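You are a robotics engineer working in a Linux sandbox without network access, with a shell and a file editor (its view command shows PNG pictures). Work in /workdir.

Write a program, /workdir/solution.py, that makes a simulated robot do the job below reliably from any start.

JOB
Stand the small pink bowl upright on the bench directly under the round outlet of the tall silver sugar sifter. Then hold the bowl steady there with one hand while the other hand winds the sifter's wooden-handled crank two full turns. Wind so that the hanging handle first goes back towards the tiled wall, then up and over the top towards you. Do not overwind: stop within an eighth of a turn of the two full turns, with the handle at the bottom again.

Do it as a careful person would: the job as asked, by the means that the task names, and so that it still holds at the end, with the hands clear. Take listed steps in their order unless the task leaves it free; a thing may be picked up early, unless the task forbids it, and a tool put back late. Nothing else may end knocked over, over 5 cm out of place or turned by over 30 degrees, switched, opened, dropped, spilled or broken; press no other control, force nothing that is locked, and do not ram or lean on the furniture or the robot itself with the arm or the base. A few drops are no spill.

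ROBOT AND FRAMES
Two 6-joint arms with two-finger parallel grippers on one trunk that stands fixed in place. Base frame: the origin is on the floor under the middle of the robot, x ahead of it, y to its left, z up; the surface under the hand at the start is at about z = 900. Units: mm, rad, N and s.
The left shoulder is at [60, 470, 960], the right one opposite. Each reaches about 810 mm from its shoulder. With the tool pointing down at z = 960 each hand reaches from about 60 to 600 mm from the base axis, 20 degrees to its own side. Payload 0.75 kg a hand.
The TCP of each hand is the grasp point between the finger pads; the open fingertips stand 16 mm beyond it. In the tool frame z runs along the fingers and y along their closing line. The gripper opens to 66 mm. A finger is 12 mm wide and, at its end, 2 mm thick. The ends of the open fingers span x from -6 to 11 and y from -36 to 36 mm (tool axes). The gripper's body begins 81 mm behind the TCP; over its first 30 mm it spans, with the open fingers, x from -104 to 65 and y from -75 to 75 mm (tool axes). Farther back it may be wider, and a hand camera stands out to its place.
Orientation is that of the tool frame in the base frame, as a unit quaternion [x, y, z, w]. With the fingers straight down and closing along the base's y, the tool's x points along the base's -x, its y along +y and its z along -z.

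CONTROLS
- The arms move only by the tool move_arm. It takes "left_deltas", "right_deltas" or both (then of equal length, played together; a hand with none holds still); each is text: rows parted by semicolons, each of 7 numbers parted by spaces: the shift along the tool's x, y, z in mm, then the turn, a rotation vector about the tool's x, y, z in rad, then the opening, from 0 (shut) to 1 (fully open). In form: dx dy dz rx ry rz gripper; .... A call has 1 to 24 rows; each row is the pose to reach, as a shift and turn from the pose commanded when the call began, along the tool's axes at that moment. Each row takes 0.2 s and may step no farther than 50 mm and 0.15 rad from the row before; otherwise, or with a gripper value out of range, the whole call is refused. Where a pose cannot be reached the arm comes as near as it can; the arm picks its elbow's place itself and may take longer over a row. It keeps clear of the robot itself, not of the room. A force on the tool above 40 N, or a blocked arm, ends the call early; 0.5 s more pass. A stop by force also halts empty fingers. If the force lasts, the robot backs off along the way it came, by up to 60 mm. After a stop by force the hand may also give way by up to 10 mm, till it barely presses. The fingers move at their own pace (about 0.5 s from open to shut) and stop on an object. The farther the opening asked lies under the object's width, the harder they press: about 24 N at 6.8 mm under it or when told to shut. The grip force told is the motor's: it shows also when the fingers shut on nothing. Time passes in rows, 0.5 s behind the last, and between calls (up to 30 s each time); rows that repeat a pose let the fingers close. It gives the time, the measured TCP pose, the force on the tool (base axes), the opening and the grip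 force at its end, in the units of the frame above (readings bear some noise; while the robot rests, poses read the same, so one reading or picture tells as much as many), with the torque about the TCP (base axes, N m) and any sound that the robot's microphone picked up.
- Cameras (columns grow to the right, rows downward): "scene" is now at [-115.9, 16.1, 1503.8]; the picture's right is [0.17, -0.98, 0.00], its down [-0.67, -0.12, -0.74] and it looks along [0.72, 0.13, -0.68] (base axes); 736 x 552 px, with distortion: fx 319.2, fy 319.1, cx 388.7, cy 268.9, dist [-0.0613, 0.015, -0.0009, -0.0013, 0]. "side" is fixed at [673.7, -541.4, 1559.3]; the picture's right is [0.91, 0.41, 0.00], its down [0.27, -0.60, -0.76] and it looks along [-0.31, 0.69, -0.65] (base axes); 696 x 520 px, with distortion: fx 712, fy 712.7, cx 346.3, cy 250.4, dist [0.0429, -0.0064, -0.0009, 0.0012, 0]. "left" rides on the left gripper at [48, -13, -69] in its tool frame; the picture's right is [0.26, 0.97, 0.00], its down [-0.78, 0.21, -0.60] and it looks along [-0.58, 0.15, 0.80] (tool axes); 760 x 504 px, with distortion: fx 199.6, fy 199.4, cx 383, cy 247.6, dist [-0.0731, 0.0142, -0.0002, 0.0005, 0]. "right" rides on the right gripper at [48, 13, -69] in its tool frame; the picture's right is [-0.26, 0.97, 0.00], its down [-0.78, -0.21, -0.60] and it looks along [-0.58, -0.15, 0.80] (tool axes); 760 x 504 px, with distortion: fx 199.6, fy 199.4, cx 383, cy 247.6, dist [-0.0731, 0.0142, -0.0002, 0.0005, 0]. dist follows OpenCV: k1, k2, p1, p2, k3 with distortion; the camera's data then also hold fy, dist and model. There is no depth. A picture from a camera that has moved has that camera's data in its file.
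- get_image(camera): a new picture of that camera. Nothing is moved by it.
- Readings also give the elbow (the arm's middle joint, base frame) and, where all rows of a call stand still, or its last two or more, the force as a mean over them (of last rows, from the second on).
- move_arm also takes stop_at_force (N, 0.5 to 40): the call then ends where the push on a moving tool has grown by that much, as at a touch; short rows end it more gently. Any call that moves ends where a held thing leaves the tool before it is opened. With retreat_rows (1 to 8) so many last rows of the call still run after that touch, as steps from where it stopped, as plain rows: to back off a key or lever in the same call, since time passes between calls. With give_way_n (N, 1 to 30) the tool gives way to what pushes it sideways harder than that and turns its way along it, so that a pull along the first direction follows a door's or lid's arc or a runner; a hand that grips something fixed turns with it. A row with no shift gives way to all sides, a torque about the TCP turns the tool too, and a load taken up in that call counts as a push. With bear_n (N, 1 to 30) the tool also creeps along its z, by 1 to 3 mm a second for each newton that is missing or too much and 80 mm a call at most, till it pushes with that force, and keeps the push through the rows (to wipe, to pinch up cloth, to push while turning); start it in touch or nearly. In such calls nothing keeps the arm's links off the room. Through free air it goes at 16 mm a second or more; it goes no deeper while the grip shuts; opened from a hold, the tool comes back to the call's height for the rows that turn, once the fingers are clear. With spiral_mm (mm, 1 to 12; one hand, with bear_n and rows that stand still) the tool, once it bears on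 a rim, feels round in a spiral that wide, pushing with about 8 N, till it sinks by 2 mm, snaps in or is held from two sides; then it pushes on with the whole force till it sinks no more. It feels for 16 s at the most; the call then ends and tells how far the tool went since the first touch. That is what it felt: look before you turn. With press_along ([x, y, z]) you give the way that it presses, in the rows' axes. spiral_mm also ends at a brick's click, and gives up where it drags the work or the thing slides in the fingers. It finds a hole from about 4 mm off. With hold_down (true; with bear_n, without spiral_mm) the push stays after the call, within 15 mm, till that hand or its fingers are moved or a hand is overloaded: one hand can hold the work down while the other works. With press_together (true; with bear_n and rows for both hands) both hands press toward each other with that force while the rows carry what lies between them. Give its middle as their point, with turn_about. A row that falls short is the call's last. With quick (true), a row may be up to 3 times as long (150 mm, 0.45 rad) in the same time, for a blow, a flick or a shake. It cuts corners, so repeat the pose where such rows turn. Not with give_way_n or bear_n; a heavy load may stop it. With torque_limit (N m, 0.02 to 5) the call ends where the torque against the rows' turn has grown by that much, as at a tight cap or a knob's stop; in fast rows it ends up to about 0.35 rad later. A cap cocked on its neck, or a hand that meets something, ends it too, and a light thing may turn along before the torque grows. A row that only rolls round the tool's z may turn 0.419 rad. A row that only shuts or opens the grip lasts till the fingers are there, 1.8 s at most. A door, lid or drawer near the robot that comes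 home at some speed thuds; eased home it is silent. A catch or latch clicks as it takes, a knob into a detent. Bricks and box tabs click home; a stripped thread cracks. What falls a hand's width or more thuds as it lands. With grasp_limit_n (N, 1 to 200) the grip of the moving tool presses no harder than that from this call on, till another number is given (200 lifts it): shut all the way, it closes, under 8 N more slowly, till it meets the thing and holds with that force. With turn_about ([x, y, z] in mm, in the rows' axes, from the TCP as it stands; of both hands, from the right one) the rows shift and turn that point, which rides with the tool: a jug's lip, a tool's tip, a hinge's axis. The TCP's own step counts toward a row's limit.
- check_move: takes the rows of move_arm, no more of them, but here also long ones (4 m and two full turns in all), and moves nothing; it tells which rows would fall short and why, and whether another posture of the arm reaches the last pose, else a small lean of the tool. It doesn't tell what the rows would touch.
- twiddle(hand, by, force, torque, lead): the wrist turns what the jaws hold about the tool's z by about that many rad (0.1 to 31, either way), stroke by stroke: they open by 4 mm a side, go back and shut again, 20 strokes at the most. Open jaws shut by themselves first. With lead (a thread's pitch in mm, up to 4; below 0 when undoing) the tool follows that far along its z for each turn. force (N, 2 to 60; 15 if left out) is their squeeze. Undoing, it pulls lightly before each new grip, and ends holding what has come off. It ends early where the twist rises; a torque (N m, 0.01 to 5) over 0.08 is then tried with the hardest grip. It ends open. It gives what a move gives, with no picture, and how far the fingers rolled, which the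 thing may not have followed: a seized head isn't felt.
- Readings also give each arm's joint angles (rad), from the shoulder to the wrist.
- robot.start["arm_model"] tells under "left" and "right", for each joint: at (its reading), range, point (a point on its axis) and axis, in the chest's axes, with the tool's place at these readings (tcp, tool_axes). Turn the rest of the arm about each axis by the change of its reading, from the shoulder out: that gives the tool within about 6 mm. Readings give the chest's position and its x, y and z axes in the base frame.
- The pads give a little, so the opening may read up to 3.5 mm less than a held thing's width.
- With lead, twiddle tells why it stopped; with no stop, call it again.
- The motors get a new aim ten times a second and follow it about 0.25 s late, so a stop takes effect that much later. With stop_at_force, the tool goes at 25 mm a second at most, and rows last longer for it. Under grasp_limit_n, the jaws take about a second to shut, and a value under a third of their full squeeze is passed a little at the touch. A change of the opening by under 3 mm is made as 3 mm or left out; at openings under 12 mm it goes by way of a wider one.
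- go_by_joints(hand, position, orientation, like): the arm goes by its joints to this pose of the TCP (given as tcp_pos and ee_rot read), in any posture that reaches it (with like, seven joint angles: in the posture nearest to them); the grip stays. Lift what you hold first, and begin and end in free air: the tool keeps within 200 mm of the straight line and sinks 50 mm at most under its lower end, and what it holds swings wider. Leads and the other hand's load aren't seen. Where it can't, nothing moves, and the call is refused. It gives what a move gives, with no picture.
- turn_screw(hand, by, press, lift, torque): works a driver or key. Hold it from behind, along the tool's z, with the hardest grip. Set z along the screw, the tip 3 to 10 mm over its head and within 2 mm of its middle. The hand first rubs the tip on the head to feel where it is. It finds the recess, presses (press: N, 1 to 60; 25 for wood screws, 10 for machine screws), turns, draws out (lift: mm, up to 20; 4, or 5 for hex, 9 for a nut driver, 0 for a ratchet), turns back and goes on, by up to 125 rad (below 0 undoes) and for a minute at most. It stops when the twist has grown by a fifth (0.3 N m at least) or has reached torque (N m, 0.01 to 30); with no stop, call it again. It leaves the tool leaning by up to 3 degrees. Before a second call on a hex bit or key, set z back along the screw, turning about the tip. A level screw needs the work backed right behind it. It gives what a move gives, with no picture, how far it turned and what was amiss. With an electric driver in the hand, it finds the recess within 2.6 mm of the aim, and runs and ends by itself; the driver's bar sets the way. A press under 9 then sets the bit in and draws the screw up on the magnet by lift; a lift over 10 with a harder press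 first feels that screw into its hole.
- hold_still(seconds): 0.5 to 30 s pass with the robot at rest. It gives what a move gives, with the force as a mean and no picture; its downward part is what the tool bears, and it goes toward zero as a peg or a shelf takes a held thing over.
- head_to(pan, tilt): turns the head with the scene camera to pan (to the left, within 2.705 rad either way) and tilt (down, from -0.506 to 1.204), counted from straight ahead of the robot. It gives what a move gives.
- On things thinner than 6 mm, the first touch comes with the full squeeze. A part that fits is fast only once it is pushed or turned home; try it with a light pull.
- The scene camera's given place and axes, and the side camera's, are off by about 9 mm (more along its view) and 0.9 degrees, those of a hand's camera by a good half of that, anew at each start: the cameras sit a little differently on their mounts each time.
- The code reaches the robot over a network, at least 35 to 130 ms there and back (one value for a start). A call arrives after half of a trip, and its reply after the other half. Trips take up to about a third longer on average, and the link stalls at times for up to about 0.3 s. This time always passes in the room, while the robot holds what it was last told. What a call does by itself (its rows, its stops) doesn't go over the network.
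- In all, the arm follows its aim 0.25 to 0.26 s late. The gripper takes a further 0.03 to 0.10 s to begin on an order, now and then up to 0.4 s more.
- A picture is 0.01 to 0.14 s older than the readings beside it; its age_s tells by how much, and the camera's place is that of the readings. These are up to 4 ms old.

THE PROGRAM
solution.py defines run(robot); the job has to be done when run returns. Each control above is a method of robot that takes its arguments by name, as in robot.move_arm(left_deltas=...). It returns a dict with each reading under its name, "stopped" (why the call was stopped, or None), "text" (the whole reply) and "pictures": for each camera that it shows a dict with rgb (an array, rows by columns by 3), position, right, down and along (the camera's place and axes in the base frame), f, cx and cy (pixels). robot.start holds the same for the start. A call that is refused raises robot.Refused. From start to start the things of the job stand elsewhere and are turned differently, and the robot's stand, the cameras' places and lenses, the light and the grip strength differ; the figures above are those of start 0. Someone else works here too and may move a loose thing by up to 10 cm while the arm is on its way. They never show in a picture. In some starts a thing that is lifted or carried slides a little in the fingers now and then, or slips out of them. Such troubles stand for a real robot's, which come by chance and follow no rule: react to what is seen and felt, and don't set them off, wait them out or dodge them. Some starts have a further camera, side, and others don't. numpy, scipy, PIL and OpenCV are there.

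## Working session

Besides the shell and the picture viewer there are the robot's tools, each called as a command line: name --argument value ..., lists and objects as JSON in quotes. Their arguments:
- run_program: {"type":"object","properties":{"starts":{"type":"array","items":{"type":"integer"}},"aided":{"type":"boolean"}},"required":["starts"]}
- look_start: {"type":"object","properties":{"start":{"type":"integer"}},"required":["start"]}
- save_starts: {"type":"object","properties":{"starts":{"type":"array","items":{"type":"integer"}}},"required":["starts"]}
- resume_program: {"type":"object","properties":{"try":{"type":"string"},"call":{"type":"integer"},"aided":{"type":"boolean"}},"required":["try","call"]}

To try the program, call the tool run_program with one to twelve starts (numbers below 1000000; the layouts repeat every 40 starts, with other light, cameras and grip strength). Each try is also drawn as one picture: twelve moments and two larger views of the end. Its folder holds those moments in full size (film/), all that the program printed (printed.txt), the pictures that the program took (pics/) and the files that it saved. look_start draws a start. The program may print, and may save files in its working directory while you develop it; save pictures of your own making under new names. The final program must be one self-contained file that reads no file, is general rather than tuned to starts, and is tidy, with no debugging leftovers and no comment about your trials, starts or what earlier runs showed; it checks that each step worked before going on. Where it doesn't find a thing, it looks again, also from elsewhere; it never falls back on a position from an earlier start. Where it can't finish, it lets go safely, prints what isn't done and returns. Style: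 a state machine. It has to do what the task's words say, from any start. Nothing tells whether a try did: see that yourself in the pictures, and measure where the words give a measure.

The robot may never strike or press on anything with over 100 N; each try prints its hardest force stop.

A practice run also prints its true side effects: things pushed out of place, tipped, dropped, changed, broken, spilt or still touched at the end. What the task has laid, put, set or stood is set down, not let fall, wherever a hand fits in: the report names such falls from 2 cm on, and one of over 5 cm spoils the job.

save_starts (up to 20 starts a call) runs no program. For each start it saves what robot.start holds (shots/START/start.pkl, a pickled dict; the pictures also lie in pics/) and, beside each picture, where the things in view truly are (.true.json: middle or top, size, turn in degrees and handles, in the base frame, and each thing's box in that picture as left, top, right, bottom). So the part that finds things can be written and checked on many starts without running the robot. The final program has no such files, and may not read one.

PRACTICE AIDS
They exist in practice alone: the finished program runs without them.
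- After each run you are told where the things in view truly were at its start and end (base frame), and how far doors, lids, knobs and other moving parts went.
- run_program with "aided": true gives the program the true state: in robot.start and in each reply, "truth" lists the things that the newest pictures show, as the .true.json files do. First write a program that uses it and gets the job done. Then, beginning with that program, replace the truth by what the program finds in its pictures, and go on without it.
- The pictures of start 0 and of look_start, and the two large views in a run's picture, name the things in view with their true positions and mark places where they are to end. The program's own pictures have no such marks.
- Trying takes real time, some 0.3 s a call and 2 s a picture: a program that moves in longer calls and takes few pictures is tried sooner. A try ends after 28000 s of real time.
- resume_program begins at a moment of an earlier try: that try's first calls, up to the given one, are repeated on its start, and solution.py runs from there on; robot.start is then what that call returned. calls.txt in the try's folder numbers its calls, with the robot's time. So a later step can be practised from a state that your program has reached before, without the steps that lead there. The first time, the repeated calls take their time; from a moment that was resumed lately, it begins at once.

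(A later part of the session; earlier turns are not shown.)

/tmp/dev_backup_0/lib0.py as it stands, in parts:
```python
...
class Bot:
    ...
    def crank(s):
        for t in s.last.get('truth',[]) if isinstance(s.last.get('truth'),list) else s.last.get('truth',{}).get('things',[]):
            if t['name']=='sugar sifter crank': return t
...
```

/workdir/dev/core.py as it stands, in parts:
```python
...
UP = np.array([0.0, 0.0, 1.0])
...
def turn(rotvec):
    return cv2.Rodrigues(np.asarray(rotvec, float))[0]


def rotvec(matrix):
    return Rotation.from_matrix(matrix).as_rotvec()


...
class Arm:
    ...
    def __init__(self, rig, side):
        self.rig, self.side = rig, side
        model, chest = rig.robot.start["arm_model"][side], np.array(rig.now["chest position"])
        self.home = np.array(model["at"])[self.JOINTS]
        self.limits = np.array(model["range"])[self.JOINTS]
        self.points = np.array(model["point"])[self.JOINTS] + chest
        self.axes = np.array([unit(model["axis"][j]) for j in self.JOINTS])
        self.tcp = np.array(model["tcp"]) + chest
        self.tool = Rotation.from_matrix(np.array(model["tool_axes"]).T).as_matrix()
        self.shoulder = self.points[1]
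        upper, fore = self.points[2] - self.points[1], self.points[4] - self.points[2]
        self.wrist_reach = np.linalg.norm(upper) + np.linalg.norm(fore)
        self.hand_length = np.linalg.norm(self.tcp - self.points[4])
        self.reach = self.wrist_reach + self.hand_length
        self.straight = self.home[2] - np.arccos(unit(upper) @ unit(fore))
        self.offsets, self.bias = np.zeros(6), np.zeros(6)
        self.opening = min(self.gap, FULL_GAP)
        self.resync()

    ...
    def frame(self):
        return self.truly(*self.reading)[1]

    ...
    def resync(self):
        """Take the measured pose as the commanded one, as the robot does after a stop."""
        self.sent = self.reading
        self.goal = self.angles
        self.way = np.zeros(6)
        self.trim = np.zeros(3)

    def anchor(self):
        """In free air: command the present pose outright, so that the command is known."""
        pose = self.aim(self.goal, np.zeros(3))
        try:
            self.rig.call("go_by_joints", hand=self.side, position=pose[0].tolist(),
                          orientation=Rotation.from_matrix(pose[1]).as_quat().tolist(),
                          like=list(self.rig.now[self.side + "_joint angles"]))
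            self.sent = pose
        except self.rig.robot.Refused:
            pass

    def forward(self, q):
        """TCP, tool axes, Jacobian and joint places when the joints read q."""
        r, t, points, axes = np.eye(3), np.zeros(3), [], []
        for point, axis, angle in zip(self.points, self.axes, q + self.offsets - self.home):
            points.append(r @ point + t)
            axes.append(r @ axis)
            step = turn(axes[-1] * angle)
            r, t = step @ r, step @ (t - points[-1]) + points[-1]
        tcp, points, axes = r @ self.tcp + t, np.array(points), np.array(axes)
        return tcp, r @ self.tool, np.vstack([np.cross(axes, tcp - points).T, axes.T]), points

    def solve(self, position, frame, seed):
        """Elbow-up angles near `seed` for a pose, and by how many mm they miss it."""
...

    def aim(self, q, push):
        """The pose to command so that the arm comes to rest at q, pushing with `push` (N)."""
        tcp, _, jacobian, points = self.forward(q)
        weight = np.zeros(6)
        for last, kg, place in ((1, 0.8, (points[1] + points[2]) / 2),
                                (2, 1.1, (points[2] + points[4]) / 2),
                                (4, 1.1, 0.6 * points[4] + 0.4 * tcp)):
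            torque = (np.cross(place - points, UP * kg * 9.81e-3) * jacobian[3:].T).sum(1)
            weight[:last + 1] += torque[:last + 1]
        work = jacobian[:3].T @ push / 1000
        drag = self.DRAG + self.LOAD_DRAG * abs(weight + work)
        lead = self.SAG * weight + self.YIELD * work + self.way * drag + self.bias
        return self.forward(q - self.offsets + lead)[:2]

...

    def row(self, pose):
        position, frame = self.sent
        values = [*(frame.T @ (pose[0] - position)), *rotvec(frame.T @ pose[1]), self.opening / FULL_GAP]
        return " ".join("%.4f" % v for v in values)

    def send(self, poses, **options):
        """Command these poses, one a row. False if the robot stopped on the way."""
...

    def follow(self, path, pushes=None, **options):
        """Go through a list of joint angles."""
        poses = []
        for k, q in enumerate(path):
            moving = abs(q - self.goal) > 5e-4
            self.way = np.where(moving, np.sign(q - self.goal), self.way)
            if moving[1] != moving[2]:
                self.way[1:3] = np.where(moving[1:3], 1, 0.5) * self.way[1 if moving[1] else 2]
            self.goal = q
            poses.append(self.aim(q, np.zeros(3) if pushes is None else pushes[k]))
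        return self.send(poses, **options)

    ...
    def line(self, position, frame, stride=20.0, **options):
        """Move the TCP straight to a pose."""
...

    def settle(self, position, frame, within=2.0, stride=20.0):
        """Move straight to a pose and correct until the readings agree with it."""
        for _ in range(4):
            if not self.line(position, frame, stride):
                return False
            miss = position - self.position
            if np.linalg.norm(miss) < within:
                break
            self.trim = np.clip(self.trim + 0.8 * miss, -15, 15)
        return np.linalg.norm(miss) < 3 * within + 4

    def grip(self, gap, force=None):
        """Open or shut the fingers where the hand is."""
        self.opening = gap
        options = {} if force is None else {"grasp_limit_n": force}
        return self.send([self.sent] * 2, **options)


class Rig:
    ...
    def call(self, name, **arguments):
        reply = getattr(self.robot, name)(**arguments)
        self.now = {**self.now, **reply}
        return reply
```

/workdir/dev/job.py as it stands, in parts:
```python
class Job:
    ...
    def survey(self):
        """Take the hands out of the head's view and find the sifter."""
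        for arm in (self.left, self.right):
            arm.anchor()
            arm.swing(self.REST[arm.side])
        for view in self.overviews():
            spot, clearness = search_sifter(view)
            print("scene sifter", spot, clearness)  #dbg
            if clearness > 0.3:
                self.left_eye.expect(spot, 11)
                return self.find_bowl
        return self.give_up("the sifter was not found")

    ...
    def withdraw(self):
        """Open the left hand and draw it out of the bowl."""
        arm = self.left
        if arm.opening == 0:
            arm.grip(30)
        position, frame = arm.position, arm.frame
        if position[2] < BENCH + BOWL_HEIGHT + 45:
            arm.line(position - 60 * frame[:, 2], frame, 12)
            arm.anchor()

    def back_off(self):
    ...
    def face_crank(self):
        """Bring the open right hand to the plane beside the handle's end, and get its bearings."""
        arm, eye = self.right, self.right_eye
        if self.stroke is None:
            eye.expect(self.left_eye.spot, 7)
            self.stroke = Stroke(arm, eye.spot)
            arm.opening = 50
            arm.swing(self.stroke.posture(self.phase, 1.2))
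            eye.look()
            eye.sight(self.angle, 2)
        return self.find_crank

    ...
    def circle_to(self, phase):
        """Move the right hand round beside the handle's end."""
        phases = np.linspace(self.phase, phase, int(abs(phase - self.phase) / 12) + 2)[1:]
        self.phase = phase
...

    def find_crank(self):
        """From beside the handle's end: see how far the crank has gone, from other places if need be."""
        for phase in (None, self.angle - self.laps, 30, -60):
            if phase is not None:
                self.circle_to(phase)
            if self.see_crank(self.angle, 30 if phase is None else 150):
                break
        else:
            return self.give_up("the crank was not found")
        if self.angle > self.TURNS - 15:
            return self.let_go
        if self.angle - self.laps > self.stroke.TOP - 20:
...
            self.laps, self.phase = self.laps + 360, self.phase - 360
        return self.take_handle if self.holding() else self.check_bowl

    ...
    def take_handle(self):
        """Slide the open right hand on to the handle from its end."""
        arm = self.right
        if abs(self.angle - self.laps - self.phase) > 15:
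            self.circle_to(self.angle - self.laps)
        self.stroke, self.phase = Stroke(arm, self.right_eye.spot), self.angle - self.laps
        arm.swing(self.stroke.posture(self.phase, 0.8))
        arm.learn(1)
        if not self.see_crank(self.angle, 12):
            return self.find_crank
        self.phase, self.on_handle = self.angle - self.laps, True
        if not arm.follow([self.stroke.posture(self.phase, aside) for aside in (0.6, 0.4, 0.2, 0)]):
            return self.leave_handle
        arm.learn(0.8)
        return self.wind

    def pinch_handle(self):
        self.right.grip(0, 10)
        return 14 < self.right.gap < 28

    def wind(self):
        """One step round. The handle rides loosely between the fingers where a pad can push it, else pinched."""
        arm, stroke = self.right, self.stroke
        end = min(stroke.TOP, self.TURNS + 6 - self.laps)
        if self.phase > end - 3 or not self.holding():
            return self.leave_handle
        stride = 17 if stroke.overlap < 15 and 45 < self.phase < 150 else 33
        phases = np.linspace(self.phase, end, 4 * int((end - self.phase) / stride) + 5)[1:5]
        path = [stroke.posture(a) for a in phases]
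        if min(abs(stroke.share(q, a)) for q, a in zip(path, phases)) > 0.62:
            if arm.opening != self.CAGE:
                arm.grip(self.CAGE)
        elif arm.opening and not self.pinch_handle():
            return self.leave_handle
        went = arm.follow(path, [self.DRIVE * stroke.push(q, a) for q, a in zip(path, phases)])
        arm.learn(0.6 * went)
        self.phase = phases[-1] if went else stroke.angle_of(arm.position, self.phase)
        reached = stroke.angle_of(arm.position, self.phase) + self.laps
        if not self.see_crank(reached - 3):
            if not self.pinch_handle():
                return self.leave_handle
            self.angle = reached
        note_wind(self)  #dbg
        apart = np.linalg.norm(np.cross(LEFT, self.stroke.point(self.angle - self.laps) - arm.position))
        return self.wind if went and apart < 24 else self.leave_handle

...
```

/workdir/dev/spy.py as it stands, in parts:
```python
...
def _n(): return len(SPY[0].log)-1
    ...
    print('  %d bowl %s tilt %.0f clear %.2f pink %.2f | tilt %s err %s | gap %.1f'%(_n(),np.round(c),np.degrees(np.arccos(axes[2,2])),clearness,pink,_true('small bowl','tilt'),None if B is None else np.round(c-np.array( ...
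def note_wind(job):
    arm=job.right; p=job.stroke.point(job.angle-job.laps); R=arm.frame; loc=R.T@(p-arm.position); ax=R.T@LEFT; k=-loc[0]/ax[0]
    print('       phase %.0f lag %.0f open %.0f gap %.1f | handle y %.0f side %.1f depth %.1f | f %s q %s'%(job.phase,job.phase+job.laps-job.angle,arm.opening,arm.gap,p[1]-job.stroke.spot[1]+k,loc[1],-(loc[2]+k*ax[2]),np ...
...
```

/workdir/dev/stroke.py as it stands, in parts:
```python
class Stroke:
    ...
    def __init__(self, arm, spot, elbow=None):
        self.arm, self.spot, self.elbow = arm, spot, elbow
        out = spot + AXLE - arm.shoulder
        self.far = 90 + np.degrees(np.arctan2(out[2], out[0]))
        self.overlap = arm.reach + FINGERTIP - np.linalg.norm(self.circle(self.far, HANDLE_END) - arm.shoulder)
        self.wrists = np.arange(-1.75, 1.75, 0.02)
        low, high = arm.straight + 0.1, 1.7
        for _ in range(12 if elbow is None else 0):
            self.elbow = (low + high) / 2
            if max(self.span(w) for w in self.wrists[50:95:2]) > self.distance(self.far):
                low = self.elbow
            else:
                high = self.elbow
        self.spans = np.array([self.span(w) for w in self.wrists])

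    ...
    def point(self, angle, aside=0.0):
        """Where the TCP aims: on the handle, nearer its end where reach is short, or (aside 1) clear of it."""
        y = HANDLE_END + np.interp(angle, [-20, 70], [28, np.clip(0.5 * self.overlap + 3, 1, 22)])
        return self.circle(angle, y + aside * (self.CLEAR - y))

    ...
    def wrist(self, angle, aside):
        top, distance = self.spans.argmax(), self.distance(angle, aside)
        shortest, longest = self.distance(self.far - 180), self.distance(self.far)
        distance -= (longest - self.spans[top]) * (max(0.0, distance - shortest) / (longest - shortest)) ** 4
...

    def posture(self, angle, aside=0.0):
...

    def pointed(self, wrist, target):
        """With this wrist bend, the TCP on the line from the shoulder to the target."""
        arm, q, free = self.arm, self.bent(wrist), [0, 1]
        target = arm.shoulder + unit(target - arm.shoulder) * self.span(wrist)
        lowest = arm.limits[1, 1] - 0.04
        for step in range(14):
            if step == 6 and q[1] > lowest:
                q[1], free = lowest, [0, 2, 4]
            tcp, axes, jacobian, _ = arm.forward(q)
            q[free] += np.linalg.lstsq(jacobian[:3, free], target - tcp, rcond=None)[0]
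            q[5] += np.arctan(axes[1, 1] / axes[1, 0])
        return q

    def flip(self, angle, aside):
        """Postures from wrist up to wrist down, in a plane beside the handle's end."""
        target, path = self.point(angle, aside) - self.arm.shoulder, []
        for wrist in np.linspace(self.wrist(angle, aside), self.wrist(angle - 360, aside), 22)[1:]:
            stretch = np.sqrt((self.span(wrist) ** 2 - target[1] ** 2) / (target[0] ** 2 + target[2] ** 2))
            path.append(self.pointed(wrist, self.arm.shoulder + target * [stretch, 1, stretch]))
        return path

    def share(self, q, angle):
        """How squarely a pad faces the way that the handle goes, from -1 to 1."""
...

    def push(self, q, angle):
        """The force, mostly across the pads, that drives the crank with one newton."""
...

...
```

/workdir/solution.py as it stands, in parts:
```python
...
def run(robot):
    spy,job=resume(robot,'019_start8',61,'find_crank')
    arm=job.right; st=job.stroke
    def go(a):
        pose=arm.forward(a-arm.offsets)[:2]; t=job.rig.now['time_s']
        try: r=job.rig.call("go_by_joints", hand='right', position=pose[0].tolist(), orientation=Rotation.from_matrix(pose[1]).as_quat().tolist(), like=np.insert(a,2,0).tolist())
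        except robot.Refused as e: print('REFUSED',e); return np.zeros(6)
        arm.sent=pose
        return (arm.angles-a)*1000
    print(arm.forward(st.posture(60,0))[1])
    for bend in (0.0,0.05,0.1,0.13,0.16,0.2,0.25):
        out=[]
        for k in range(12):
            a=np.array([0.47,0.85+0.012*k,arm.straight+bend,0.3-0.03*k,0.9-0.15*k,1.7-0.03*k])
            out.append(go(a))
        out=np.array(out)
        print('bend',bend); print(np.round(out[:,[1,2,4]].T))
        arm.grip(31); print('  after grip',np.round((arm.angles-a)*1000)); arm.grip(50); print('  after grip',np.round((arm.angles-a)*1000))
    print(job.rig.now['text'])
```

```bash
cd /workdir/dev && mkdir -p /tmp/dev_backup_1 && cp *.py /tmp/dev_backup_1/ && python - <<'EOF'
s=open('core.py').read()
def rep(a,b):
    global s
    assert s.count(a)==1,(s.count(a),a)
    s=s.replace(a,b)
a=s.index("    def anchor(self):"); b=s.index("    def forward(self, q):")
s=s[:a]+s[b:]
rep("self.offsets, self.bias = np.zeros(6), np.zeros(6)","self.offsets, self.bias = np.zeros(6), 0.0")
a=s.index("    def aim(self, q, push):"); b=s.index("    def row(self, pose):")
s=s[:a]+'''    def aim(self, q, push=np.zeros(3)):
        """Make q the goal. Returns the angles to command so that the arm rests there, pushing with `push` (N)."""
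        moving = abs(q - self.goal) > 5e-4
        self.way, self.goal = np.where(moving, np.sign(q - self.goal), self.way), q
        if moving[1] != moving[2]:
            self.way[1:3] = np.where(moving[1:3], 1, 0.5) * self.way[1 if moving[1] else 2]
        tcp, _, jacobian, points = self.forward(q)
        weight = np.zeros(6)
        for last, kg, place in ((1, 0.8, (points[1] + points[2]) / 2),
                                (2, 1.1, (points[2] + points[4]) / 2),
                                (4, 1.1, 0.6 * points[4] + 0.4 * tcp)):
            torque = (np.cross(place - points, UP * kg * 9.81e-3) * jacobian[3:].T).sum(1)
            weight[:last + 1] += torque[:last + 1]
        work = jacobian[:3].T @ push / 1000
        drag = self.DRAG + self.LOAD_DRAG * abs(weight + work)
        lead = self.SAG * weight + self.YIELD * work + self.way * drag + self.bias * np.eye(6)[1]
        return np.clip(q + lead, *self.limits.T)

    def pose(self, angles):
        """The pose that the robot reads at these angles."""
        return self.forward(angles - self.offsets)[:2]

    def learn(self, gain):
        """After lowering the shoulder: allow for a part of what it misses its goal by."""
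        if self.way[1] == 1:
            self.bias = np.clip(self.bias + gain * (self.goal[1] - self.angles[1]), -0.03, 0.015)

    def park(self):
        """Leave the shoulder where it is, held by its friction."""
        self.goal = np.r_[self.goal[0], self.angles[1], self.goal[2:]]
        self.way[1:3] = 0

    def go(self, q, push=np.zeros(3)):
        """Go to the angles q by the joints, which settles the elbow even at full stretch. False if stopped."""
        angles = self.aim(q, push)
        self.sent = self.pose(angles)
        reply = self.rig.call("go_by_joints", hand=self.side, position=self.sent[0].tolist(),
                              orientation=Rotation.from_matrix(self.sent[1]).as_quat().tolist(),
                              like=np.insert(angles, 2, 0).tolist())
        note_go(self, angles)  #dbg
        if reply["stopped"]:
            self.resync()
        return not reply["stopped"]

    def swing(self, q):
        """Go a long way by the joints, with a second try after a stop.

        Near full stretch, shoulder and elbow turning against each other read as a great force,
        so there they take turns, the one that lifts first.
        """
        self.trim = np.zeros(3)
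        for _ in range(2):
            change, path = q - self.goal, [self.goal]
            for step in np.linspace(self.goal, q, int(max(abs(change[2]) / 0.25, abs(change).max() / 0.6)) + 2)[1:]:
                if change[1] * change[2] < -1e-3 and min(step[2], path[-1][2]) < 0.85:
                    path.append(np.where(np.arange(6) == (1 if change[1] > 0 else 2), path[-1], step))
                path.append(step)
            if all(self.go(step) for step in path[1:]):
                return True
        return False

'''+s[b:]
a=s.index("    def follow(self, path"); b=s.index("    def settle(self")
s=s[:a]+'''    def line(self, position, frame, stride=20.0):
        """Move the TCP straight to a pose."""
        start, axes = self.forward(self.goal)[:2]
        shift, spin = position + self.trim - start, rotvec(axes.T @ frame)
        steps, poses = int(max(np.linalg.norm(shift) / stride, np.linalg.norm(spin) / 0.1)) + 1, []
        for part in np.arange(1, steps + 1) / steps:
            q, _ = self.solve(start + shift * part, axes @ turn(spin * part), self.goal)
            poses.append(self.pose(self.aim(q)))
        return self.send(poses)

'''+s[b:]
open('core.py','w').write(s)

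s=open('stroke.py').read()
rep("low, high = arm.straight + 0.1, 1.7","low, high = arm.straight + np.interp(self.overlap, [0, 25], [0.16, 0.25]), 1.7")
rep("np.clip(0.5 * self.overlap + 3, 1, 22)","np.clip(0.5 * self.overlap + 4, 3, 22)")
rep('''    def pointed(self, wrist, target):''','''    def lifting(self, angle, shoulder):
        """The posture with the shoulder no higher than it is, for it is too weak to lift the crank."""
        q = self.posture(angle)
        target = self.arm.forward(q)[0]
        for _ in range(6 if q[1] < shoulder else 0):
            q[1] = shoulder
            tcp, axes, jacobian, _ = self.arm.forward(q)
            q[[0, 4]] += np.linalg.solve(axes.T[:2] @ jacobian[:3, [0, 4]], axes.T[:2] @ (target - tcp))
            q[5] += np.arctan(axes[1, 1] / axes[1, 0])
        return q

    def pointed(self, wrist, target):''')
rep("self.wrist(angle - 360, aside), 22)[1:]","self.wrist(angle - 360, aside), 7)[1:]")
open('stroke.py','w').write(s)

s=open('job.py').read()
rep('''            arm.anchor()
            arm.swing(self.REST[arm.side])''','''            arm.swing(self.REST[arm.side])''')
rep('''            arm.line(position - 60 * frame[:, 2], frame, 12)
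            arm.anchor()
''','''            arm.line(position - 60 * frame[:, 2], frame, 12)
            arm.go(arm.goal)
''')
rep('''            arm.opening = 50
            arm.swing(self.stroke.posture(self.phase, 1.2))''','''            arm.grip(50)
            arm.swing(self.stroke.posture(self.phase, 1.2))''')
rep('''        phases = np.linspace(self.phase, phase, int(abs(phase - self.phase) / 12) + 2)[1:]
        self.phase = phase
        self.right.follow([self.stroke.posture(a, 1) for a in phases])
''','''        for self.phase in np.linspace(self.phase, phase, int(abs(phase - self.phase) / 40) + 2)[1:]:
            self.right.swing(self.stroke.posture(self.phase, 1))
''')
rep('''            self.right.follow(self.stroke.flip(self.phase, 1))
''','''            for q in self.stroke.flip(self.phase, 1):
                self.right.swing(q)
''')
rep("if not arm.follow([self.stroke.posture(self.phase, aside) for aside in (0.6, 0.4, 0.2, 0)]):","if not all(arm.go(self.stroke.posture(self.phase, aside)) for aside in (0.4, 0)):")
a=s.index("        stride = 17 if"); b=s.index("        reached = ")
s=s[:a]+'''        stride = 20 if stroke.overlap < 15 and 45 < self.phase < 150 else 33
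        phases = np.linspace(self.phase, end, 2 * int((end - self.phase) / stride) + 3)[1:3]
        if min(abs(stroke.share(stroke.posture(a), a)) for a in phases) > 0.62:
            if arm.opening != self.CAGE:
                arm.grip(self.CAGE)
        elif arm.opening and not self.pinch_handle():
            return self.leave_handle
        went = all(self.drive(phase) for phase in phases)
'''+s[b:]
rep('''    def wind(self):''','''    def drive(self, phase):
        """Push the handle on to this phase. False if the hand was stopped."""
        arm, self.phase = self.right, phase
        if phase > 0:
            arm.park()
        q = self.stroke.lifting(phase, arm.goal[1] if phase > 0 else 0)
        went = arm.go(q, self.DRIVE * self.stroke.push(q, phase))
        arm.learn(0.3)
        return went

    def wind(self):''')
rep('''        arm.opening = 50
        arm.follow([arm.goal] * 2 + [self.stroke.posture(self.phase, aside) for aside in (0, 0.3, 0.6, 1)])
        arm.anchor()
''','''        arm.grip(50)
        for aside in (0.15, 0.5, 1):
            arm.swing(self.stroke.posture(self.phase, aside))
''')
open('job.py','w').write(s)
s=open('spy.py').read()
s=s.replace("def note_wind(job):","""def note_go(arm,a):
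    if arm.side=='right' and a[2]<0.9: print('          go %d goal'%_n(),np.round(arm.goal*1000),'err',np.round((arm.angles-arm.goal)*1000),'lead %.0f bias %.0f way %.0f'%(1000*(a-arm.goal)[1],1000*arm.bias,arm.way[1]),'f',np.round(arm.rig.now['right_force']))
def note_wind(job):""")
open('spy.py','w').write(s)
EOF
grep -n "anchor\|follow\|\.plan" core.py job.py stroke.py bowl.py; cd /workdir && python dev/build.py dev
```

```text
(no output)
```

run_program --starts '[8]' --aided true

```text
start 8: the program ran to its end; ended at 286 s after 257 calls; force stops 1, the hardest at 40 N; side effects: none; picture: runs/022_start8/film.png
truly, at the start (base frame, mm): small bowl middle [380.0, 189.0, 928.0], turned 65.0 degrees; sugar sifter stand top [640.0, 120.0, 900.0], turned 180.0 degrees; sugar sifter crank middle [640.0, 35.0, 1033.0], turned to 0.0 degrees (shut 0.0, open 360.0); egg wash bowl middle [440.0, -100.0, 920.0], turned 180.0 degrees; plum pastry middle [419.0, 310.0, 915.0]; chilled pie in its tin middle [562.0, -100.0, 915.0], turned 180.0 degrees; poppy seed mill crank middle [640.0, 445.0, 1033.0], turned to 0.0 degrees (shut 0.0, open 360.0)
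truly, at the end (base frame, mm): small bowl middle [638.0, 123.0, 928.0], turned 100.0 degrees; sugar sifter stand top [640.0, 120.0, 900.0], turned 180.0 degrees; sugar sifter crank middle [640.0, 35.0, 1033.0], turned to 719.6 degrees (shut 0.0, open 360.0); plum pastry middle [419.0, 310.0, 915.0]; rolling pin middle [580.0, -400.0, 928.0], turned -90.0 degrees; egg wash bowl middle [440.0, -100.0, 920.0], turned 180.0 degrees; poppy seed mill crank middle [640.0, 445.0, 1033.0], turned to 0.0 degrees (shut 0.0, open 360.0); chilled pie in its tin middle [562.0, -100.0, 915.0], turned 180.0 degrees; dough ball middle [760.0, -280.0, 919.0]; small steel bowl middle [640.0, 530.0, 930.0], turned 180.0 degrees; dough ball middle [760.0, -400.0, 920.0]; glazing brush middle [735.0, -110.0, 906.0], turned -90.0 degrees; nozzle drawer middle [431.0, -300.0, 697.0], slid to 0.0 (shut 0.0, open 370.0); baking tray middle [790.0, -400.0, 908.0], turned -90.0 degrees; dough ball middle [760.0, -520.0, 919.0]
truly, parts that move: sugar sifter crank turns from 0 (shut) to 360 (open) degrees: 0 at the start, -1 to 719.6 on the way, 719.6 at the end; poppy seed mill crank turns from 0 (shut) to 360 (open) degrees: 0 at the start, 0 to 0 on the way, 0 at the end; nozzle drawer slides from 0 (shut) to 370 (open) mm: 0 at the start, 0 to 0 on the way, 0 at the end
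0.0 depth -3.1 | f [-13.  -5.   1.] q [ 68.  94.  35.  45.  96. 192.]
          go 230 goal [ 667.  966.  357.  444.  905. 1870.] err [  1.  -6.  13.  -2. -10.   4.] lead -9 bias 2 way 1 f [-16.  -8.   0.]
          go 231 goal [ 658. 1000.  357.  443.  813. 1790.] err [ 0.  2.  1.  0. -7. -3.] lead -12 bias 4 way 1 f [-1.  4.  4.]
  232 r z [-0.  0. -2.] [-0.1 -0.3 -0.1] clear 0.41 n 577 spot [ 2. -2. -4.] angle 696 score 0.38 (true 696.4)
       phase -23 lag 1 open 0 gap 23.5 | handle y -100 side -1.1 depth 2.9 | f [-1.  4.  4.] q [ 66. 100.  36.  44.  81. 179.]
          go 233 goal [ 647. 1029.  357.  433.  712. 1701.] err [  7.  16. -32.  -4.   9.   6.] lead -16 bias 3 way 1 f [0. 6. 3.]
          go 234 goal [ 641. 1051.  357.  390.  596. 1628.] err [10.  8. -4. -3. -6.  4.] lead -24 bias -2 way 1 f [-27.  -9.  -1.]
  235 r z [ 1. -0. -1.] [ 0.4 -0.2  0.3] clear 0.49 n 463 spot [ 2. -2. -4.] angle 718 score 0.40 (true 719.6)
       phase 6 lag 8 open 0 gap 21.6 | handle y -107 side -1.9 depth 9.2 | f [-27.  -9.  -1.] q [ 65. 106.  35.  39.  59. 163.]
== leave_handle  call 235 t=259
          go 237 goal [ 621. 1036.  357.  428.  684. 1657.] err [ -1.  13. -36. -13.  21.   6.] lead -62 bias -4 way -1 f [ 0.  2. -9.]
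          go 238 goal [ 580. 1011.  357.  443.  810. 1709.] err [-1.  1. -8. -3.  3. -9.] lead -61 bias -4 way -1 f [ 0.  1. -8.]
          go 239 goal [ 526.  982.  357.  445.  964. 1766.] err [ -1. -12.   3.   0. -11. -12.] lead -61 bias -4 way -1 f [24. 14.  1.]
== find_crank  call 239 t=264
  240 r z [-0. -0. -1.] [0.4 0.  0.1] clear 0.56 n 490 spot [ 3. -2. -4.] angle 719 score 0.50 (true 719.6)
== let_go  call 240 t=264
          go 241 goal [ 509.  839.  357.  364.  790. 1768.] err [ 1. -5. -4. -4.  1.  4.] lead -59 bias -4 way -1 f [ 2.  1. -5.]
          go 242 goal [ 509.  839.  587.  364.  790. 1768.] err [ -6.  -6.  10.   1. -12.  -0.] lead -26 bias -4 way 0 f [14.  7.  5.]
          go 243 goal [ 491.  697.  587.  284.  616. 1771.] err [-1. -8. -9.  7. -0.  1.] lead -57 bias -4 way -1 f [23. 12.  9.]
          go 244 goal [ 491.  697.  817.  284.  616. 1771.] err [ -2.  12.  -4. -12.  -3.   9.] lead -25 bias -4 way 0 f [18.  9.  3.]
          go 245 goal [ 474.  555.  817.  203.  442. 1774.] err [ 1. -7. -4. -1.  5.  1.] lead -55 bias -4 way -1 f [ 2.  0. -5.]
  256 l z [1. 1. 0.] [ 0.2  0.3 -0.3] clear 0.61 n 468 spot [-9. -7. -2.]
  256 bowl [631. 116. 926.] tilt 4 clear 0.66 pink 0.79 | tilt 0 err [-7. -7. -2.] | gap 30.5
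```

```bash
cd /workdir && cat runs/022_start8/printed.txt | cut -c1-165 | grep -v " l z\| bowl \[" | head -170
```

```text
== survey  call 0 t=0
scene sifter [619.9 114.2 890. ] 0.4067634344100952
== find_bowl  call 16 t=19
== take_bowl  call 21 t=25
dip 60 homing False
== carry_bowl  call 28 t=35
== check_bowl  call 36 t=43
miss [120.   18.7   0. ]
== take_bowl  call 40 t=48
dip 42 homing True
== carry_bowl  call 48 t=57
== check_bowl  call 61 t=70
miss [-3.4 -3.9  0. ]
== hold_bowl  call 63 t=72
miss [-9.6  0.6 -0. ]
miss [-1.3 -1.9 -0. ]
== face_crank  call 67 t=77
          go 75 goal [ 465.  530.  841.  249.  772. 1860.] err [ -1. -12.  -0.  -3.   1.   1.] lead -39 bias 0 way -0 f [-10.  -5.  -9.]
          go 76 goal [ 465.  669.  841.  249.  772. 1860.] err [ 1. -8.  4. -5. -1.  2.] lead -9 bias 0 way 1 f [-0. -2.  3.]
          go 77 goal [ 479.  669.  614.  324.  969. 1870.] err [ -1. -23.  -3.  -6.   1.   1.] lead -41 bias 0 way -0 f [-19. -10. -11.]
          go 78 goal [ 479.  807.  614.  324.  969. 1870.] err [ 1. -4. -1. -1.  5.  1.] lead -10 bias 0 way 1 f [4. 1. 6.]
          go 79 goal [ 492.  807.  387.  400. 1165. 1880.] err [-0. -2. -5. -9.  1.  1.] lead -42 bias 0 way -0 f [-6. -4. -8.]
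          go 80 goal [ 492.  945.  387.  400. 1165. 1880.] err [ -0. -10.  11.   1.  -1.  -2.] lead -11 bias 0 way 1 f [3. 1. 6.]
== find_crank  call 81 t=92
  82 r z [-1.  2. -1.] [ 0.3 -0.7 -0.4] clear 0.45 n 239 spot [-2. -0. -4.] angle 0 score 0.34 (true 0.0)
== take_handle  call 82 t=92
          go 83 goal [ 556.  945.  359.  431.  933. 1809.] err [-1. -6. -6. -3. -3. 10.] lead -45 bias 0 way -0 f [13.  8.  1.]
          go 84 goal [ 556.  991.  359.  431.  933. 1809.] err [ -1.  -3.   8.  -2. -10.   3.] lead -11 bias 0 way 1 f [6. 2. 6.]
  85 r z [ 1. -2.  3.] [ 0.3 -0.1  0.9] clear 0.51 n 490 spot [-3. -0. -6.] angle 0 score 0.46 (true 0.0)
          go 86 goal [ 596. 1013.  359.  437.  806. 1746.] err [ 1. -1.  8. -4. -1.  6.] lead -9 bias 3 way 1 f [-13.  -8.   1.]
          go 87 goal [ 643. 1042.  359.  416.  657. 1685.] err [ -1.  12. -15.  -1.  18.  10.] lead -9 bias 3 way 1 f [-18. -12.   1.]
          go 89 goal [ 642. 1063.  359.  333.  521. 1634.] err [  4.   5. -12.   4.   6.   3.] lead -30 bias -7 way 1 f [-24. -10.  -5.]
          go 90 goal [ 646. 1081.  359.  192.  376. 1647.] err [-2.  1. 16.  2. -9. -5.] lead -33 bias -9 way 1 f [ 9.  4. -3.]
  91 r z [ 5. -1.  2.] [-0.6 -0.9  0.8] clear 0.55 n 382 spot [-2. -1. -5.] angle 13 score 0.41 (true 14.8)
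       phase 32 lag 19 open 31 gap 32.2 | handle y -130 side -9.4 depth 23.3 | f [ 9.  4. -3.] q [ 64. 108.  38.  19.  37. 164.]
          go 92 goal [ 637. 1098.  359.   82.  221. 1628.] err [ 11.  12.   9. -23.   2.  21.] lead -35 bias -9 way 1 f [ 3.  4. -5.]
          go 93 goal [ 626. 1110.  359.   48.   77. 1564.] err [ -3.   7.   9.   6.   3. -12.] lead -66 bias -13 way 0 f [ 10.   5. -10.]
  94 r z [ 1. -2.  1.] [-0.3  0.1  0.3] clear 0.55 n 574 spot [-0.  0. -6.] angle 47 score 0.53 (true 47.6)
       phase 64 lag 17 open 31 gap 32.2 | handle y -134 side -7.5 depth 6.2 | f [ 10.   5. -10.] q [ 62. 112.  37.   5.   8. 155.]
          go 95 goal [ 620. 1117.  359.   43.  -14. 1508.] err [ -2.   7.   9.  11.  19. -21.] lead -66 bias -13 way 0 f [ -7.   1. -14.]
          go 96 goal [ 618. 1124.  359.   41. -106. 1451.] err [ -9.   9.   2.  17.   7. -20.] lead -66 bias -13 way 0 f [ -8.  -2. -10.]
  97 r z [-1.  1. -1.] [ 0.  -0.7  0. ] clear 0.58 n 513 spot [ 0. -0. -5.] angle 73 score 0.52 (true 72.6)
       phase 82 lag 9 open 31 gap 32.2 | handle y -137 side -2.2 depth -6.3 | f [ -8.  -2. -10.] q [ 61. 113.  36.   6. -10. 143.]
          go 98 goal [ 618. 1133.  359.   38. -205. 1390.] err [ -9.   0. -13.  18.   4. -22.] lead -66 bias -13 way 0 f [-7. -6. -7.]
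          go 99 goal [ 619. 1133.  359.   37. -270. 1348.] err [ -6.  -6. -10. -16.  -8.  17.] lead -66 bias -13 way 0 f [24. 13. -3.]
  100 r z [ 1. -0. -0.] [-0.3 -0.2  0.3] clear 0.67 n 427 spot [-0. -0. -6.] angle 105 score 0.56 (true 104.2)
       phase 101 lag -4 open 31 gap 31.1 | handle y -131 side -5.6 depth -18.0 | f [24. 13. -3.] q [ 61. 113.  35.   2. -28. 136.]
          go 101 goal [ 621. 1127.  359.   33. -310. 1319.] err [ -1.  -1.  -3.  11.  -2. -10.] lead -65 bias -13 way 0 f [14.  6. -6.]
   STOP call 102 stopped (right hand): the force on the tool passed its limit at 40 N (the readings are from after the stop); the commanded pose is now the measured 
          go 102 goal [ 624. 1126.  359.   26. -369. 1287.] err [ -3.   0.   6.  -3. -11.   8.] lead -65 bias -13 way 0 f [9. 7. 3.]
  103 r z [ 2. -1. -2.] [-0.1 -0.1 -0.1] clear 0.69 n 425 spot [ 0. -1. -6.] angle 117 score 0.54 (true 115.5)
       phase 119 lag 2 open 31 gap 31.1 | handle y -126 side -6.1 depth -21.8 | f [9. 7. 3.] q [ 62. 113.  36.   2. -38. 130.]
== leave_handle  call 103 t=116
          go 105 goal [ 614. 1114.  359.   -1. -343. 1324.] err [  2. -13.   8.   4.  -3.  -3.] lead -71 bias -13 way -1 f [15. 12. -7.]
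          go 106 goal [ 583. 1143.  359.  -89. -478. 1353.] err [  2. -24.   8.  12.   0.  -7.] lead -25 bias -13 way 1 f [1. 2. 5.]
          go 107 goal [ 527. 1173.  359. -242. -636. 1436.] err [  2. -12.   4.  12.   4. -10.] lead -25 bias -13 way 1 f [-20. -13.   2.]
== find_crank  call 107 t=121
  108 r z [-0.  1.  1.] [0.  0.7 0.3] clear 0.77 n 153 spot [ 1. -1. -6.] angle 123 score 0.54 (true 121.7)
== take_handle  call 108 t=121
          go 109 goal [ 552. 1162.  357. -184. -576. 1405.] err [ -2. -17.   1. -17.  -2.  14.] lead -71 bias -13 way -1 f [ 1. -0. -8.]
  110 r z [1. 1. 2.] [-0.5 -0.2  0.9] clear 0.75 n 195 spot [ 1. -1. -5.] angle 123 score 0.57 (true 121.7)
          go 111 goal [ 595. 1133.  357.  -61. -436. 1342.] err [ -2. -19.   1. -11.  -9.   9.] lead -71 bias -13 way -1 f [23. 16. -4.]
          go 112 goal [ 626. 1094.  357.   18. -264. 1338.] err [ -1.  -8.  -3. -11.   0.   6.] lead -71 bias -13 way -1 f [ 1. -1. -8.]
          go 114 goal [ 630. 1095.  357.    0. -324. 1314.] err [  2.  -4. -11.  14.   5. -12.] lead -39 bias -13 way 1 f [-20. -15.  -4.]
          go 115 goal [ 633. 1099.  357.  -33. -392. 1301.] err [-1. -8.  1. -2. -4. -1.] lead -37 bias -11 way 1 f [10.  5.  2.]
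  116 r z [ 1. -0.  0.] [-0.1 -0.5  0.3] clear 0.56 n 395 spot [ 2. -2. -5.] angle 142 score 0.45 (true 141.3)
       phase 140 lag -2 open 31 gap 31.6 | handle y -129 side -5.0 depth -9.3 | f [10.  5.  2.] q [ 63. 109.  36.  -4. -40. 130.]
          go 117 goal [ 634. 1105.  357.  -87. -467. 1303.] err [ -0. -14.   6.   1.  -2.   1.] lead -34 bias -9 way 1 f [-1. -4. -0.]
          go 118 goal [ 632. 1113.  357. -162. -548. 1319.] err [  2. -12.  10.  10.  -5. -13.] lead -29 bias -5 way 1 f [-4. -5. -0.]
  119 r z [-2.  0.  1.] [ 0.4  0.1 -0.5] clear 0.52 n 368 spot [ 3. -3. -6.] angle 159 score 0.44 (true 158.1)
       phase 157 lag -1 open 31 gap 31.6 | handle y -128 side -5.4 depth -2.7 | f [-4. -5. -0.] q [ 63. 110.  37. -15. -55. 131.]
          go 120 goal [ 625. 1125.  357. -249. -644. 1338.] err [-2. -4. -3. -2.  2.  4.] lead -25 bias -1 way 1 f [-11. -11.  -1.]
          go 121 goal [ 619. 1136.  357. -317. -731. 1335.] err [ 1. -3.  1.  3. -2. -2.] lead -22 bias 0 way 1 f [4. 2. 2.]
  122 r z [-1.  2.  3.] [-0.5  0.8 -0.2] clear 0.58 n 363 spot [ 3. -2. -6.] angle 172 score 0.47 (true 172.4)
       phase 175 lag 3 open 31 gap 31.6 | handle y -125 side -5.9 depth -4.6 | f [4. 2. 2.] q [ 62. 113.  36. -31. -73. 133.]
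          go 123 goal [ 618. 1146.  357. -353. -815. 1301.] err [  2.   8. -11.   4.   2.   1.] lead -20 bias 1 way 1 f [-16. -15.   0.]
          go 124 goal [ 620. 1162.  357. -366. -903. 1248.] err [ 0.  0. -4. -2. -3.  2.] lead -21 bias -1 way 1 f [ 6. -0.  2.]
  125 r z [2. 1. 2.] [-0.2  0.7 -0.3] clear 0.48 n 370 spot [ 2. -2. -6.] angle 189 score 0.34 (true 189.6)
       phase 192 lag 3 open 31 gap 31.6 | handle y -123 side -5.3 depth -3.7 | f [ 6. -0.  2.] q [ 62. 116.  35. -37. -91. 125.]
== leave_handle  call 125 t=138
          go 127 goal [ 607. 1169.  357. -366. -954. 1226.] err [ 2. -7.  3. -4. -1.  4.] lead -13 bias -1 way 1 f [3. 3. 4.]
          go 128 goal [  578.  1182.   358.  -367. -1047.  1200.] err [ 1. -6. 14. -1. -4. -1.] lead -13 bias -1 way 1 f [6. 5. 3.]
          go 129 goal [  537.  1182.   387.  -367. -1173.  1175.] err [ 1. -6. -0. -3.  5.  5.] lead -25 bias -1 way 0 f [-20. -11.   2.]
== find_crank  call 129 t=143
  130 r z [ 0. -0.  5.] [-0.4  0.5 -0.5] clear 0.74 n 197 spot [ 2. -2. -6.] angle 189 score 0.54 (true 189.7)
          go 131 goal [ 530. 1121.  357. -352. -821. 1375.] err [ -1.   8. -20. -11.   4.   7.] lead -59 bias -1 way -1 f [-0. -1. -8.]
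          go 132 goal [ 566. 1050.  357.  -99. -481. 1325.] err [  1.   1. -20.   1.   5.  -4.] lead -59 bias -1 way -1 f [-2. -3. -7.]
          go 133 goal [ 574.  966.  357.   33. -142. 1342.] err [  2.  -3. -10.  19.   6. -23.] lead -59 bias -1 way -1 f [-1. -1. -7.]
          go 134 goal [ 579.  883.  357.   66.  198. 1467.] err [ -0.  -7.  -1. -19. -11.  11.] lead -57 bias -1 way -1 f [25. 11.  2.]
          go 135 goal [ 556.  813.  357.  337.  538. 1412.] err [ -1.   6. -24.  -5.   3.  -2.] lead -56 bias -1 way -1 f [20. 11.  2.]
          go 136 goal [ 548.  759.  357.  434.  877. 1615.] err [ 2. -5. -8. -8.  3. -1.] lead -54 bias -1 way -1 f [-2.  0. -6.]
== take_handle  call 136 t=151
          go 137 goal [ 571.  783.  357.  430.  768. 1540.] err [ -2. -10.  10.   3.  -9.  -1.] lead -11 bias -1 way 1 f [3. 0. 6.]
  138 r z [ 2.  1. -3.] [-0.   0.   0.6] clear 0.46 n 780 spot [ 2. -2. -5.] angle 191 score 0.41 (true 189.7)
          go 139 goal [ 626.  819.  357.  400.  628. 1475.] err [ -1.  24. -29.  -7.  23.  16.] lead -1 bias 9 way 1 f [-13.  -9.  -2.]
          go 140 goal [ 694.  860.  357.  254.  447. 1479.] err [-3.  7. -8. 17.  3. -8.] lead -2 bias 9 way 1 f [2. 0. 6.]
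          go 142 goal [ 682.  831.  357.  395.  618. 1512.] err [-0. -4.  4. -2. -4. -1.] lead -37 bias 3 way -1 f [4. 3. 0.]
          go 143 goal [ 682.  817.  357.  432.  764. 1647.] err [ -0.  -9.  -1.   1.  -1. -10.] lead -40 bias 3 way -1 f [16. 12.  6.]
  144 r z [-1.  1. -1.] [0.4 0.2 0.2] clear 0.41 n 526 spot [ 3. -2. -4.] angle 219 score 0.42 (true 218.5)
       phase -137 lag 5 open 31 gap 31.1 | handle y -92 side 1.3 depth -11.8 | f [16. 12.  6.] q [ 68.  81.  36.  43.  76. 164.]
          go 145 goal [ 687.  818.  357.  438.  878. 1785.] err [  4.  -5.  15.   2.  -0. -10.] lead 0 bias 3 way 1 f [ 1. -0.  6.]
          go 146 goal [ 690.  833.  357.  438.  958. 1883.] err [ 6. 12.  4. -7.  7.  4.] lead 3 bias 4 way 1 f [-8. -8. -0.]
  147 r z [-2. -0.  2.] [ 0.   0.9 -0.2] clear 0.36 n 702 spot [ 3. -2. -5.] angle 263 score 0.34 (true 261.7)
       phase -104 lag -7 open 31 gap 31.1 | handle y -98 side 0.7 depth 3.1 | f [-8. -8. -0.] q [ 70.  84.  36.  43.  96. 189.]
          go 149 goal [ 690.  857.  357.  440. 1003. 1943.] err [  1.  10.   4. -11.  -3.  10.] lead 2 bias 1 way 1 f [-11. -11.  -0.]
          go 150 goal [ 686.  890.  357.  440. 1008. 1957.] err [-2. -9. 15. -9. -8.  0.] lead 1 bias -2 way 1 f [5. 3. 7.]
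  151 r z [-1. -1. -3.] [ 0.4 -0.6 -0.3] clear 0.36 n 658 spot [ 3. -2. -4.] angle 286 score 0.34 (true 287.8)
       phase -71 lag 3 open 0 gap 21.0 | handle y -106 side -1.0 depth 5.8 | f [5. 3. 7.] q [ 68.  88.  37.  43. 100. 196.]
          go 152 goal [ 678.  929.  357.  439.  976. 1934.] err [ -3.   3.  -1. -10.   5.   5.] lead -2 bias 1 way 1 f [-3.  1.  6.]
          go 153 goal [ 667.  967.  357.  439.  906. 1875.] err [ -2.   5.  -1. -10.   9.   1.] lead -11 bias -0 way 1 f [-11.  -5.  -1.]
  154 r z [-1. -0. -1.] [ 0.1  0.  -0.1] clear 0.45 n 582 spot [ 3. -2. -5.] angle 318 score 0.42 (true 319.6)
       phase -38 lag 4 open 0 gap 19.6 | handle y -110 side -0.4 depth 13.0 | f [-11.  -5.  -1.] q [ 66.  97.  36.  43.  92. 188.]
          go 155 goal [ 657. 1005.  357.  437.  803. 1785.] err [ -3.  -1.  15.  -2.  -2. -15.] lead -18 bias -2 way 1 f [-1.  3.  1.]
          go 156 goal [ 644. 1035.  357.  423.  688. 1686.] err [  4.  16. -11.  -9.   1.   7.] lead -22 bias -2 way 1 f [3. 6. 1.]
  157 r z [ 0.  1. -0.] [ 0.4 -0.3  0.2] clear 0.48 n 530 spot [ 3. -2. -5.] angle 346 score 0.39 (true 347.5)
       phase -5 lag 9 open 0 gap 18.8 | handle y -116 side -1.5 depth 21.1 | f [3. 6. 1.] q [ 65. 105.  35.  41.  69. 169.]
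          go 159 goal [ 641. 1059.  357.  352.  549. 1622.] err [ -6.  13. -10.  -1.  10.  -1.] lead -29 bias -6 way 1 f [-8. -4. -2.]
          go 160 goal [ 645. 1079.  357.  209.  399. 1632.] err [ 3. 12.  3. -5. -1. -2.] lead -35 bias -10 way 1 f [ 9.  6. -3.]
  161 r z [ 1. -0. -0.] [0.3 0.  0.4] clear 0.56 n 371 spot [ 3. -2. -6.] angle 367 score 0.45 (true 368.2)
       phase 28 lag 21 open 31 gap 31.9 | handle y -132 side -9.4 depth 30.0 | f [ 9.  6. -3.] q [ 65. 109.  36.  20.  40. 163.]
== leave_handle  call 161 t=178
          go 163 goal [ 623. 1061.  357.  315.  505. 1603.] err [  4.  -7.   8. -10. -11.  -1.] lead -72 bias -14 way -1 f [17. 11. -7.]
          go 164 goal [ 574. 1037.  357.  407.  633. 1590.] err [ 7. -9.  8. -4. -8.  0.] lead -72 bias -14 way -1 f [21. 14. -7.]
          go 165 goal [ 518. 1007.  357.  439.  790. 1634.] err [  0.  -5. -24. -15.  13.   7.] lead -71 bias -14 way -1 f [ 1.  1. -8.]
== find_crank  call 165 t=183
  166 r z [ 0.  2. -2.] [ 0.5 -0.1  0.3] clear 0.52 n 498 spot [ 3. -2. -6.] angle 367 score 0.48 (true 368.0)
== take_handle  call 166 t=183
          go 167 goal [ 524.  991.  357.  444.  921. 1737.] err [ -2.  -8. -11.  -2.   8.  -6.] lead -71 bias -14 way -1 f [ 5.  2. -6.]
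          go 168 goal [ 545. 1002.  357.  443.  863. 1716.] err [  1.   2. -34. -12.  22.  19.] lead -25 bias -14 way 1 f [-5. -3.  3.]
  169 r z [-1.  0. -1.] [ 0.1 -0.2  0.1] clear 0.54 n 435 spot [ 3. -2. -6.] angle 368 score 0.45 (true 368.0)
          go 170 goal [ 589. 1029.  357.  436.  727. 1659.] err [ -1. -17.  -1.   2.   1.   1.] lead -28 bias -16 way 1 f [5. 2. 5.]
          go 171 goal [ 642. 1057.  357.  377.  576. 1626.] err [ -1. -15.  -3.  -0.  10.   6.] lead -28 bias -16 way 1 f [-12.  -8.   1.]
          go 173 goal [ 645. 1076.  357.  251.  437. 1625.] err [  8.   1. -10.  -8.  -2.  12.] lead -28 bias -4 way 1 f [-24. -11.  -3.]
          go 174 goal [ 644. 1093.  357.  129.  298. 1636.] err [  7.  -4.  15.  -2. -15.   5.] lead -30 bias -4 way 1 f [8. 5. 0.]
  175 r z [-1. -2.  1.] [-0.3  0.6 -0.3] clear 0.50 n 506 spot [ 3. -2. -6.] angle 391 score 0.46 (true 390.4)
       phase 39 lag 8 open 31 gap 30.5 | handle y -114 side -5.5 depth -0.7 | f [8. 5. 0.] q [ 65. 109.  37.  13.  28. 164.]
          go 176 goal [ 633. 1104.  357.   69.  174. 1607.] err [  8.  -3.  15. -13.  -1.  13.] lead -29 bias -3 way 1 f [-23. -12.  -4.]
          go 177 goal [ 622. 1106.  357.   49.   68. 1552.] err [  3.   4.  13. -19.   5.  21.] lead -29 bias -2 way 1 f [-19.  -8.  -5.]
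  178 r z [-0. -3.  1.] [-0.1 -0.3 -0.5] clear 0.57 n 589 spot [ 3. -2. -6.] angle 415 score 0.54 (true 415.6)
       phase 69 lag 14 open 31 gap 30.8 | handle y -128 side -4.6 depth -4.4 | f [-19.  -8.  -5.] q [ 62. 111.  37.   3.   7. 157.]
          go 179 goal [ 618. 1110.  357.   46.  -11. 1501.] err [-0.  2.  4. -1. -3.  7.] lead -56 bias -3 way 0 f [-4.  0. -9.]
          go 180 goal [ 617. 1112.  357.   45.  -81. 1455.] err [ -3.   0.  -8.  46.   1. -45.] lead -56 bias -3 way 0 f [16.  3. -4.]
  181 r z [ 1. -0. -1.] [-0.1 -0.6 -0.2] clear 0.59 n 521 spot [ 2. -2. -6.] angle 445 score 0.53 (true 444.4)
       phase 87 lag 2 open 31 gap 30.5 | handle y -128 side -5.0 depth -17.0 | f [16.  3. -4.] q [ 61. 111.  35.   9.  -8. 141.]
          go 182 goal [ 617. 1112.  357.   44. -143. 1412.] err [-3.  0.  3. 10. -2. -5.] lead -56 bias -3 way 0 f [-7. -3. -8.]
          go 183 goal [ 618. 1112.  357.   43. -206. 1370.] err [ -4.   0.   3.   6. -12.  -3.] lead -56 bias -3 way 0 f [26. 12. -4.]
  184 r z [ 0. -0.  0.] [-0.3 -0.5  0.2] clear 0.66 n 452 spot [ 2. -2. -6.] angle 462 score 0.57 (true 461.2)
       phase 104 lag 3 open 31 gap 30.0 | handle y -128 side -5.0 depth -19.9 | f [26. 12. -4.] q [ 61. 111.  36.   5. -22. 137.]
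          go 185 goal [ 621. 1112.  357.   37. -268. 1331.] err [-3. -2.  8. -6.  1.  8.] lead -56 bias -3 way 0 f [-6. -5. -8.]
          go 186 goal [ 625. 1110.  357.   28. -320. 1304.] err [ -4.   0.  -8. -11.  -1.  15.] lead -55 bias -3 way 0 f [15.  9. -3.]
  187 r z [0. 0. 1.] [-0.1 -0.3  0.2] clear 0.62 n 438 spot [ 2. -2. -6.] angle 482 score 0.51 (true 481.2)
       phase 122 lag 0 open 31 gap 30.2 | handle y -127 side -5.1 depth -18.7 | f [15.  9. -3.] q [ 62. 111.  35.   2. -32. 132.]
          go 188 goal [ 629. 1110.  357.    9. -378. 1282.] err [-1.  0. -3. 10.  1. -3.] lead -55 bias -3 way 0 f [ 2. -2. -6.]
          go 189 goal [ 632. 1110.  357.  -24. -432. 1275.] err [ -2.   0.   8.   3. -11.   3.] lead -55 bias -3 way 0 f [27. 19. -3.]
  190 r z [1. 0. 0.] [-0.1 -0.3  0.1] clear 0.63 n 400 spot [ 3. -2. -6.] angle 496 score 0.49 (true 495.4)
       phase 139 lag 3 open 31 gap 30.2 | handle y -126 side -4.5 depth -16.8 | f [27. 19. -3.] q [ 63. 111.  36.  -2. -44. 128.]
          go 191 goal [ 633. 1110.  357.  -78. -484. 1288.] err [  1.   0.   6.   5. -12.  -2.] lead -54 bias -3 way 0 f [27. 19. -2.]
          go 192 goal [ 631. 1113.  357. -154. -547. 1313.] err [ 3. -1. -1.  6. -8. -1.] lead -28 bias -3 way 1 f [11.  8.  4.]
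  193 r z [1. 1. 1.] [-0.6 -0.2  0.6] clear 0.56 n 344 spot [ 3. -2. -6.] angle 517 score 0.46 (true 516.2)
       phase 157 lag 0 open 31 gap 30.2 | handle y -124 side -4.5 depth -7.7 | f [11.  8.  4.] q [ 63. 111.  36. -15. -56. 131.]
          go 194 goal [ 625. 1121.  357. -241. -630. 1332.] err [  2.   5. -13.  -5.   2.   1.] lead -27 bias -3 way 1 f [5. 2. 0.]
          go 195 goal [ 619. 1132.  357. -310. -718. 1330.] err [ 2. -1.  4.  3. -3.  2.] lead -27 bias -4 way 1 f [-11.  -9.  -2.]
  196 r z [-2.  2.  1.] [ 0.2  0.5 -0.1] clear 0.56 n 372 spot [ 3. -3. -6.] angle 531 score 0.44 (true 530.6)
       phase 174 lag 4 open 31 gap 30.5 | handle y -121 side -5.2 depth -8.2 | f [-11.  -9.  -2.] q [ 62. 113.  36. -31. -72. 133.]
          go 197 goal [ 618. 1144.  357. -347. -807. 1297.] err [ 2. -8. 11.  1. -8.  2.] lead -26 bias -4 way 1 f [-17. -14.  -0.]
          go 198 goal [ 620. 1160.  357. -360. -895. 1244.] err [  1.  -8.  17.  -3. -11.  -1.] lead -22 bias -2 way 1 f [12.  6.  2.]
  199 r z [0. 0. 1.] [ 0.3 -0.5 -0.2] clear 0.44 n 354 spot [ 3. -2. -6.] angle 550 score 0.30 (true 549.7)
       phase 192 lag 2 open 31 gap 30.0 | handle y -120 side -4.4 depth -5.3 | f [12.  6.  2.] q [ 62. 115.  37. -36. -91. 124.]
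== leave_handle  call 199 t=217
          go 201 goal [ 608. 1169.  357. -362. -956. 1217.] err [ -1.   7. -13. -10.  10.  15.] lead -11 bias 1 way 1 f [-18. -13.   2.]
```

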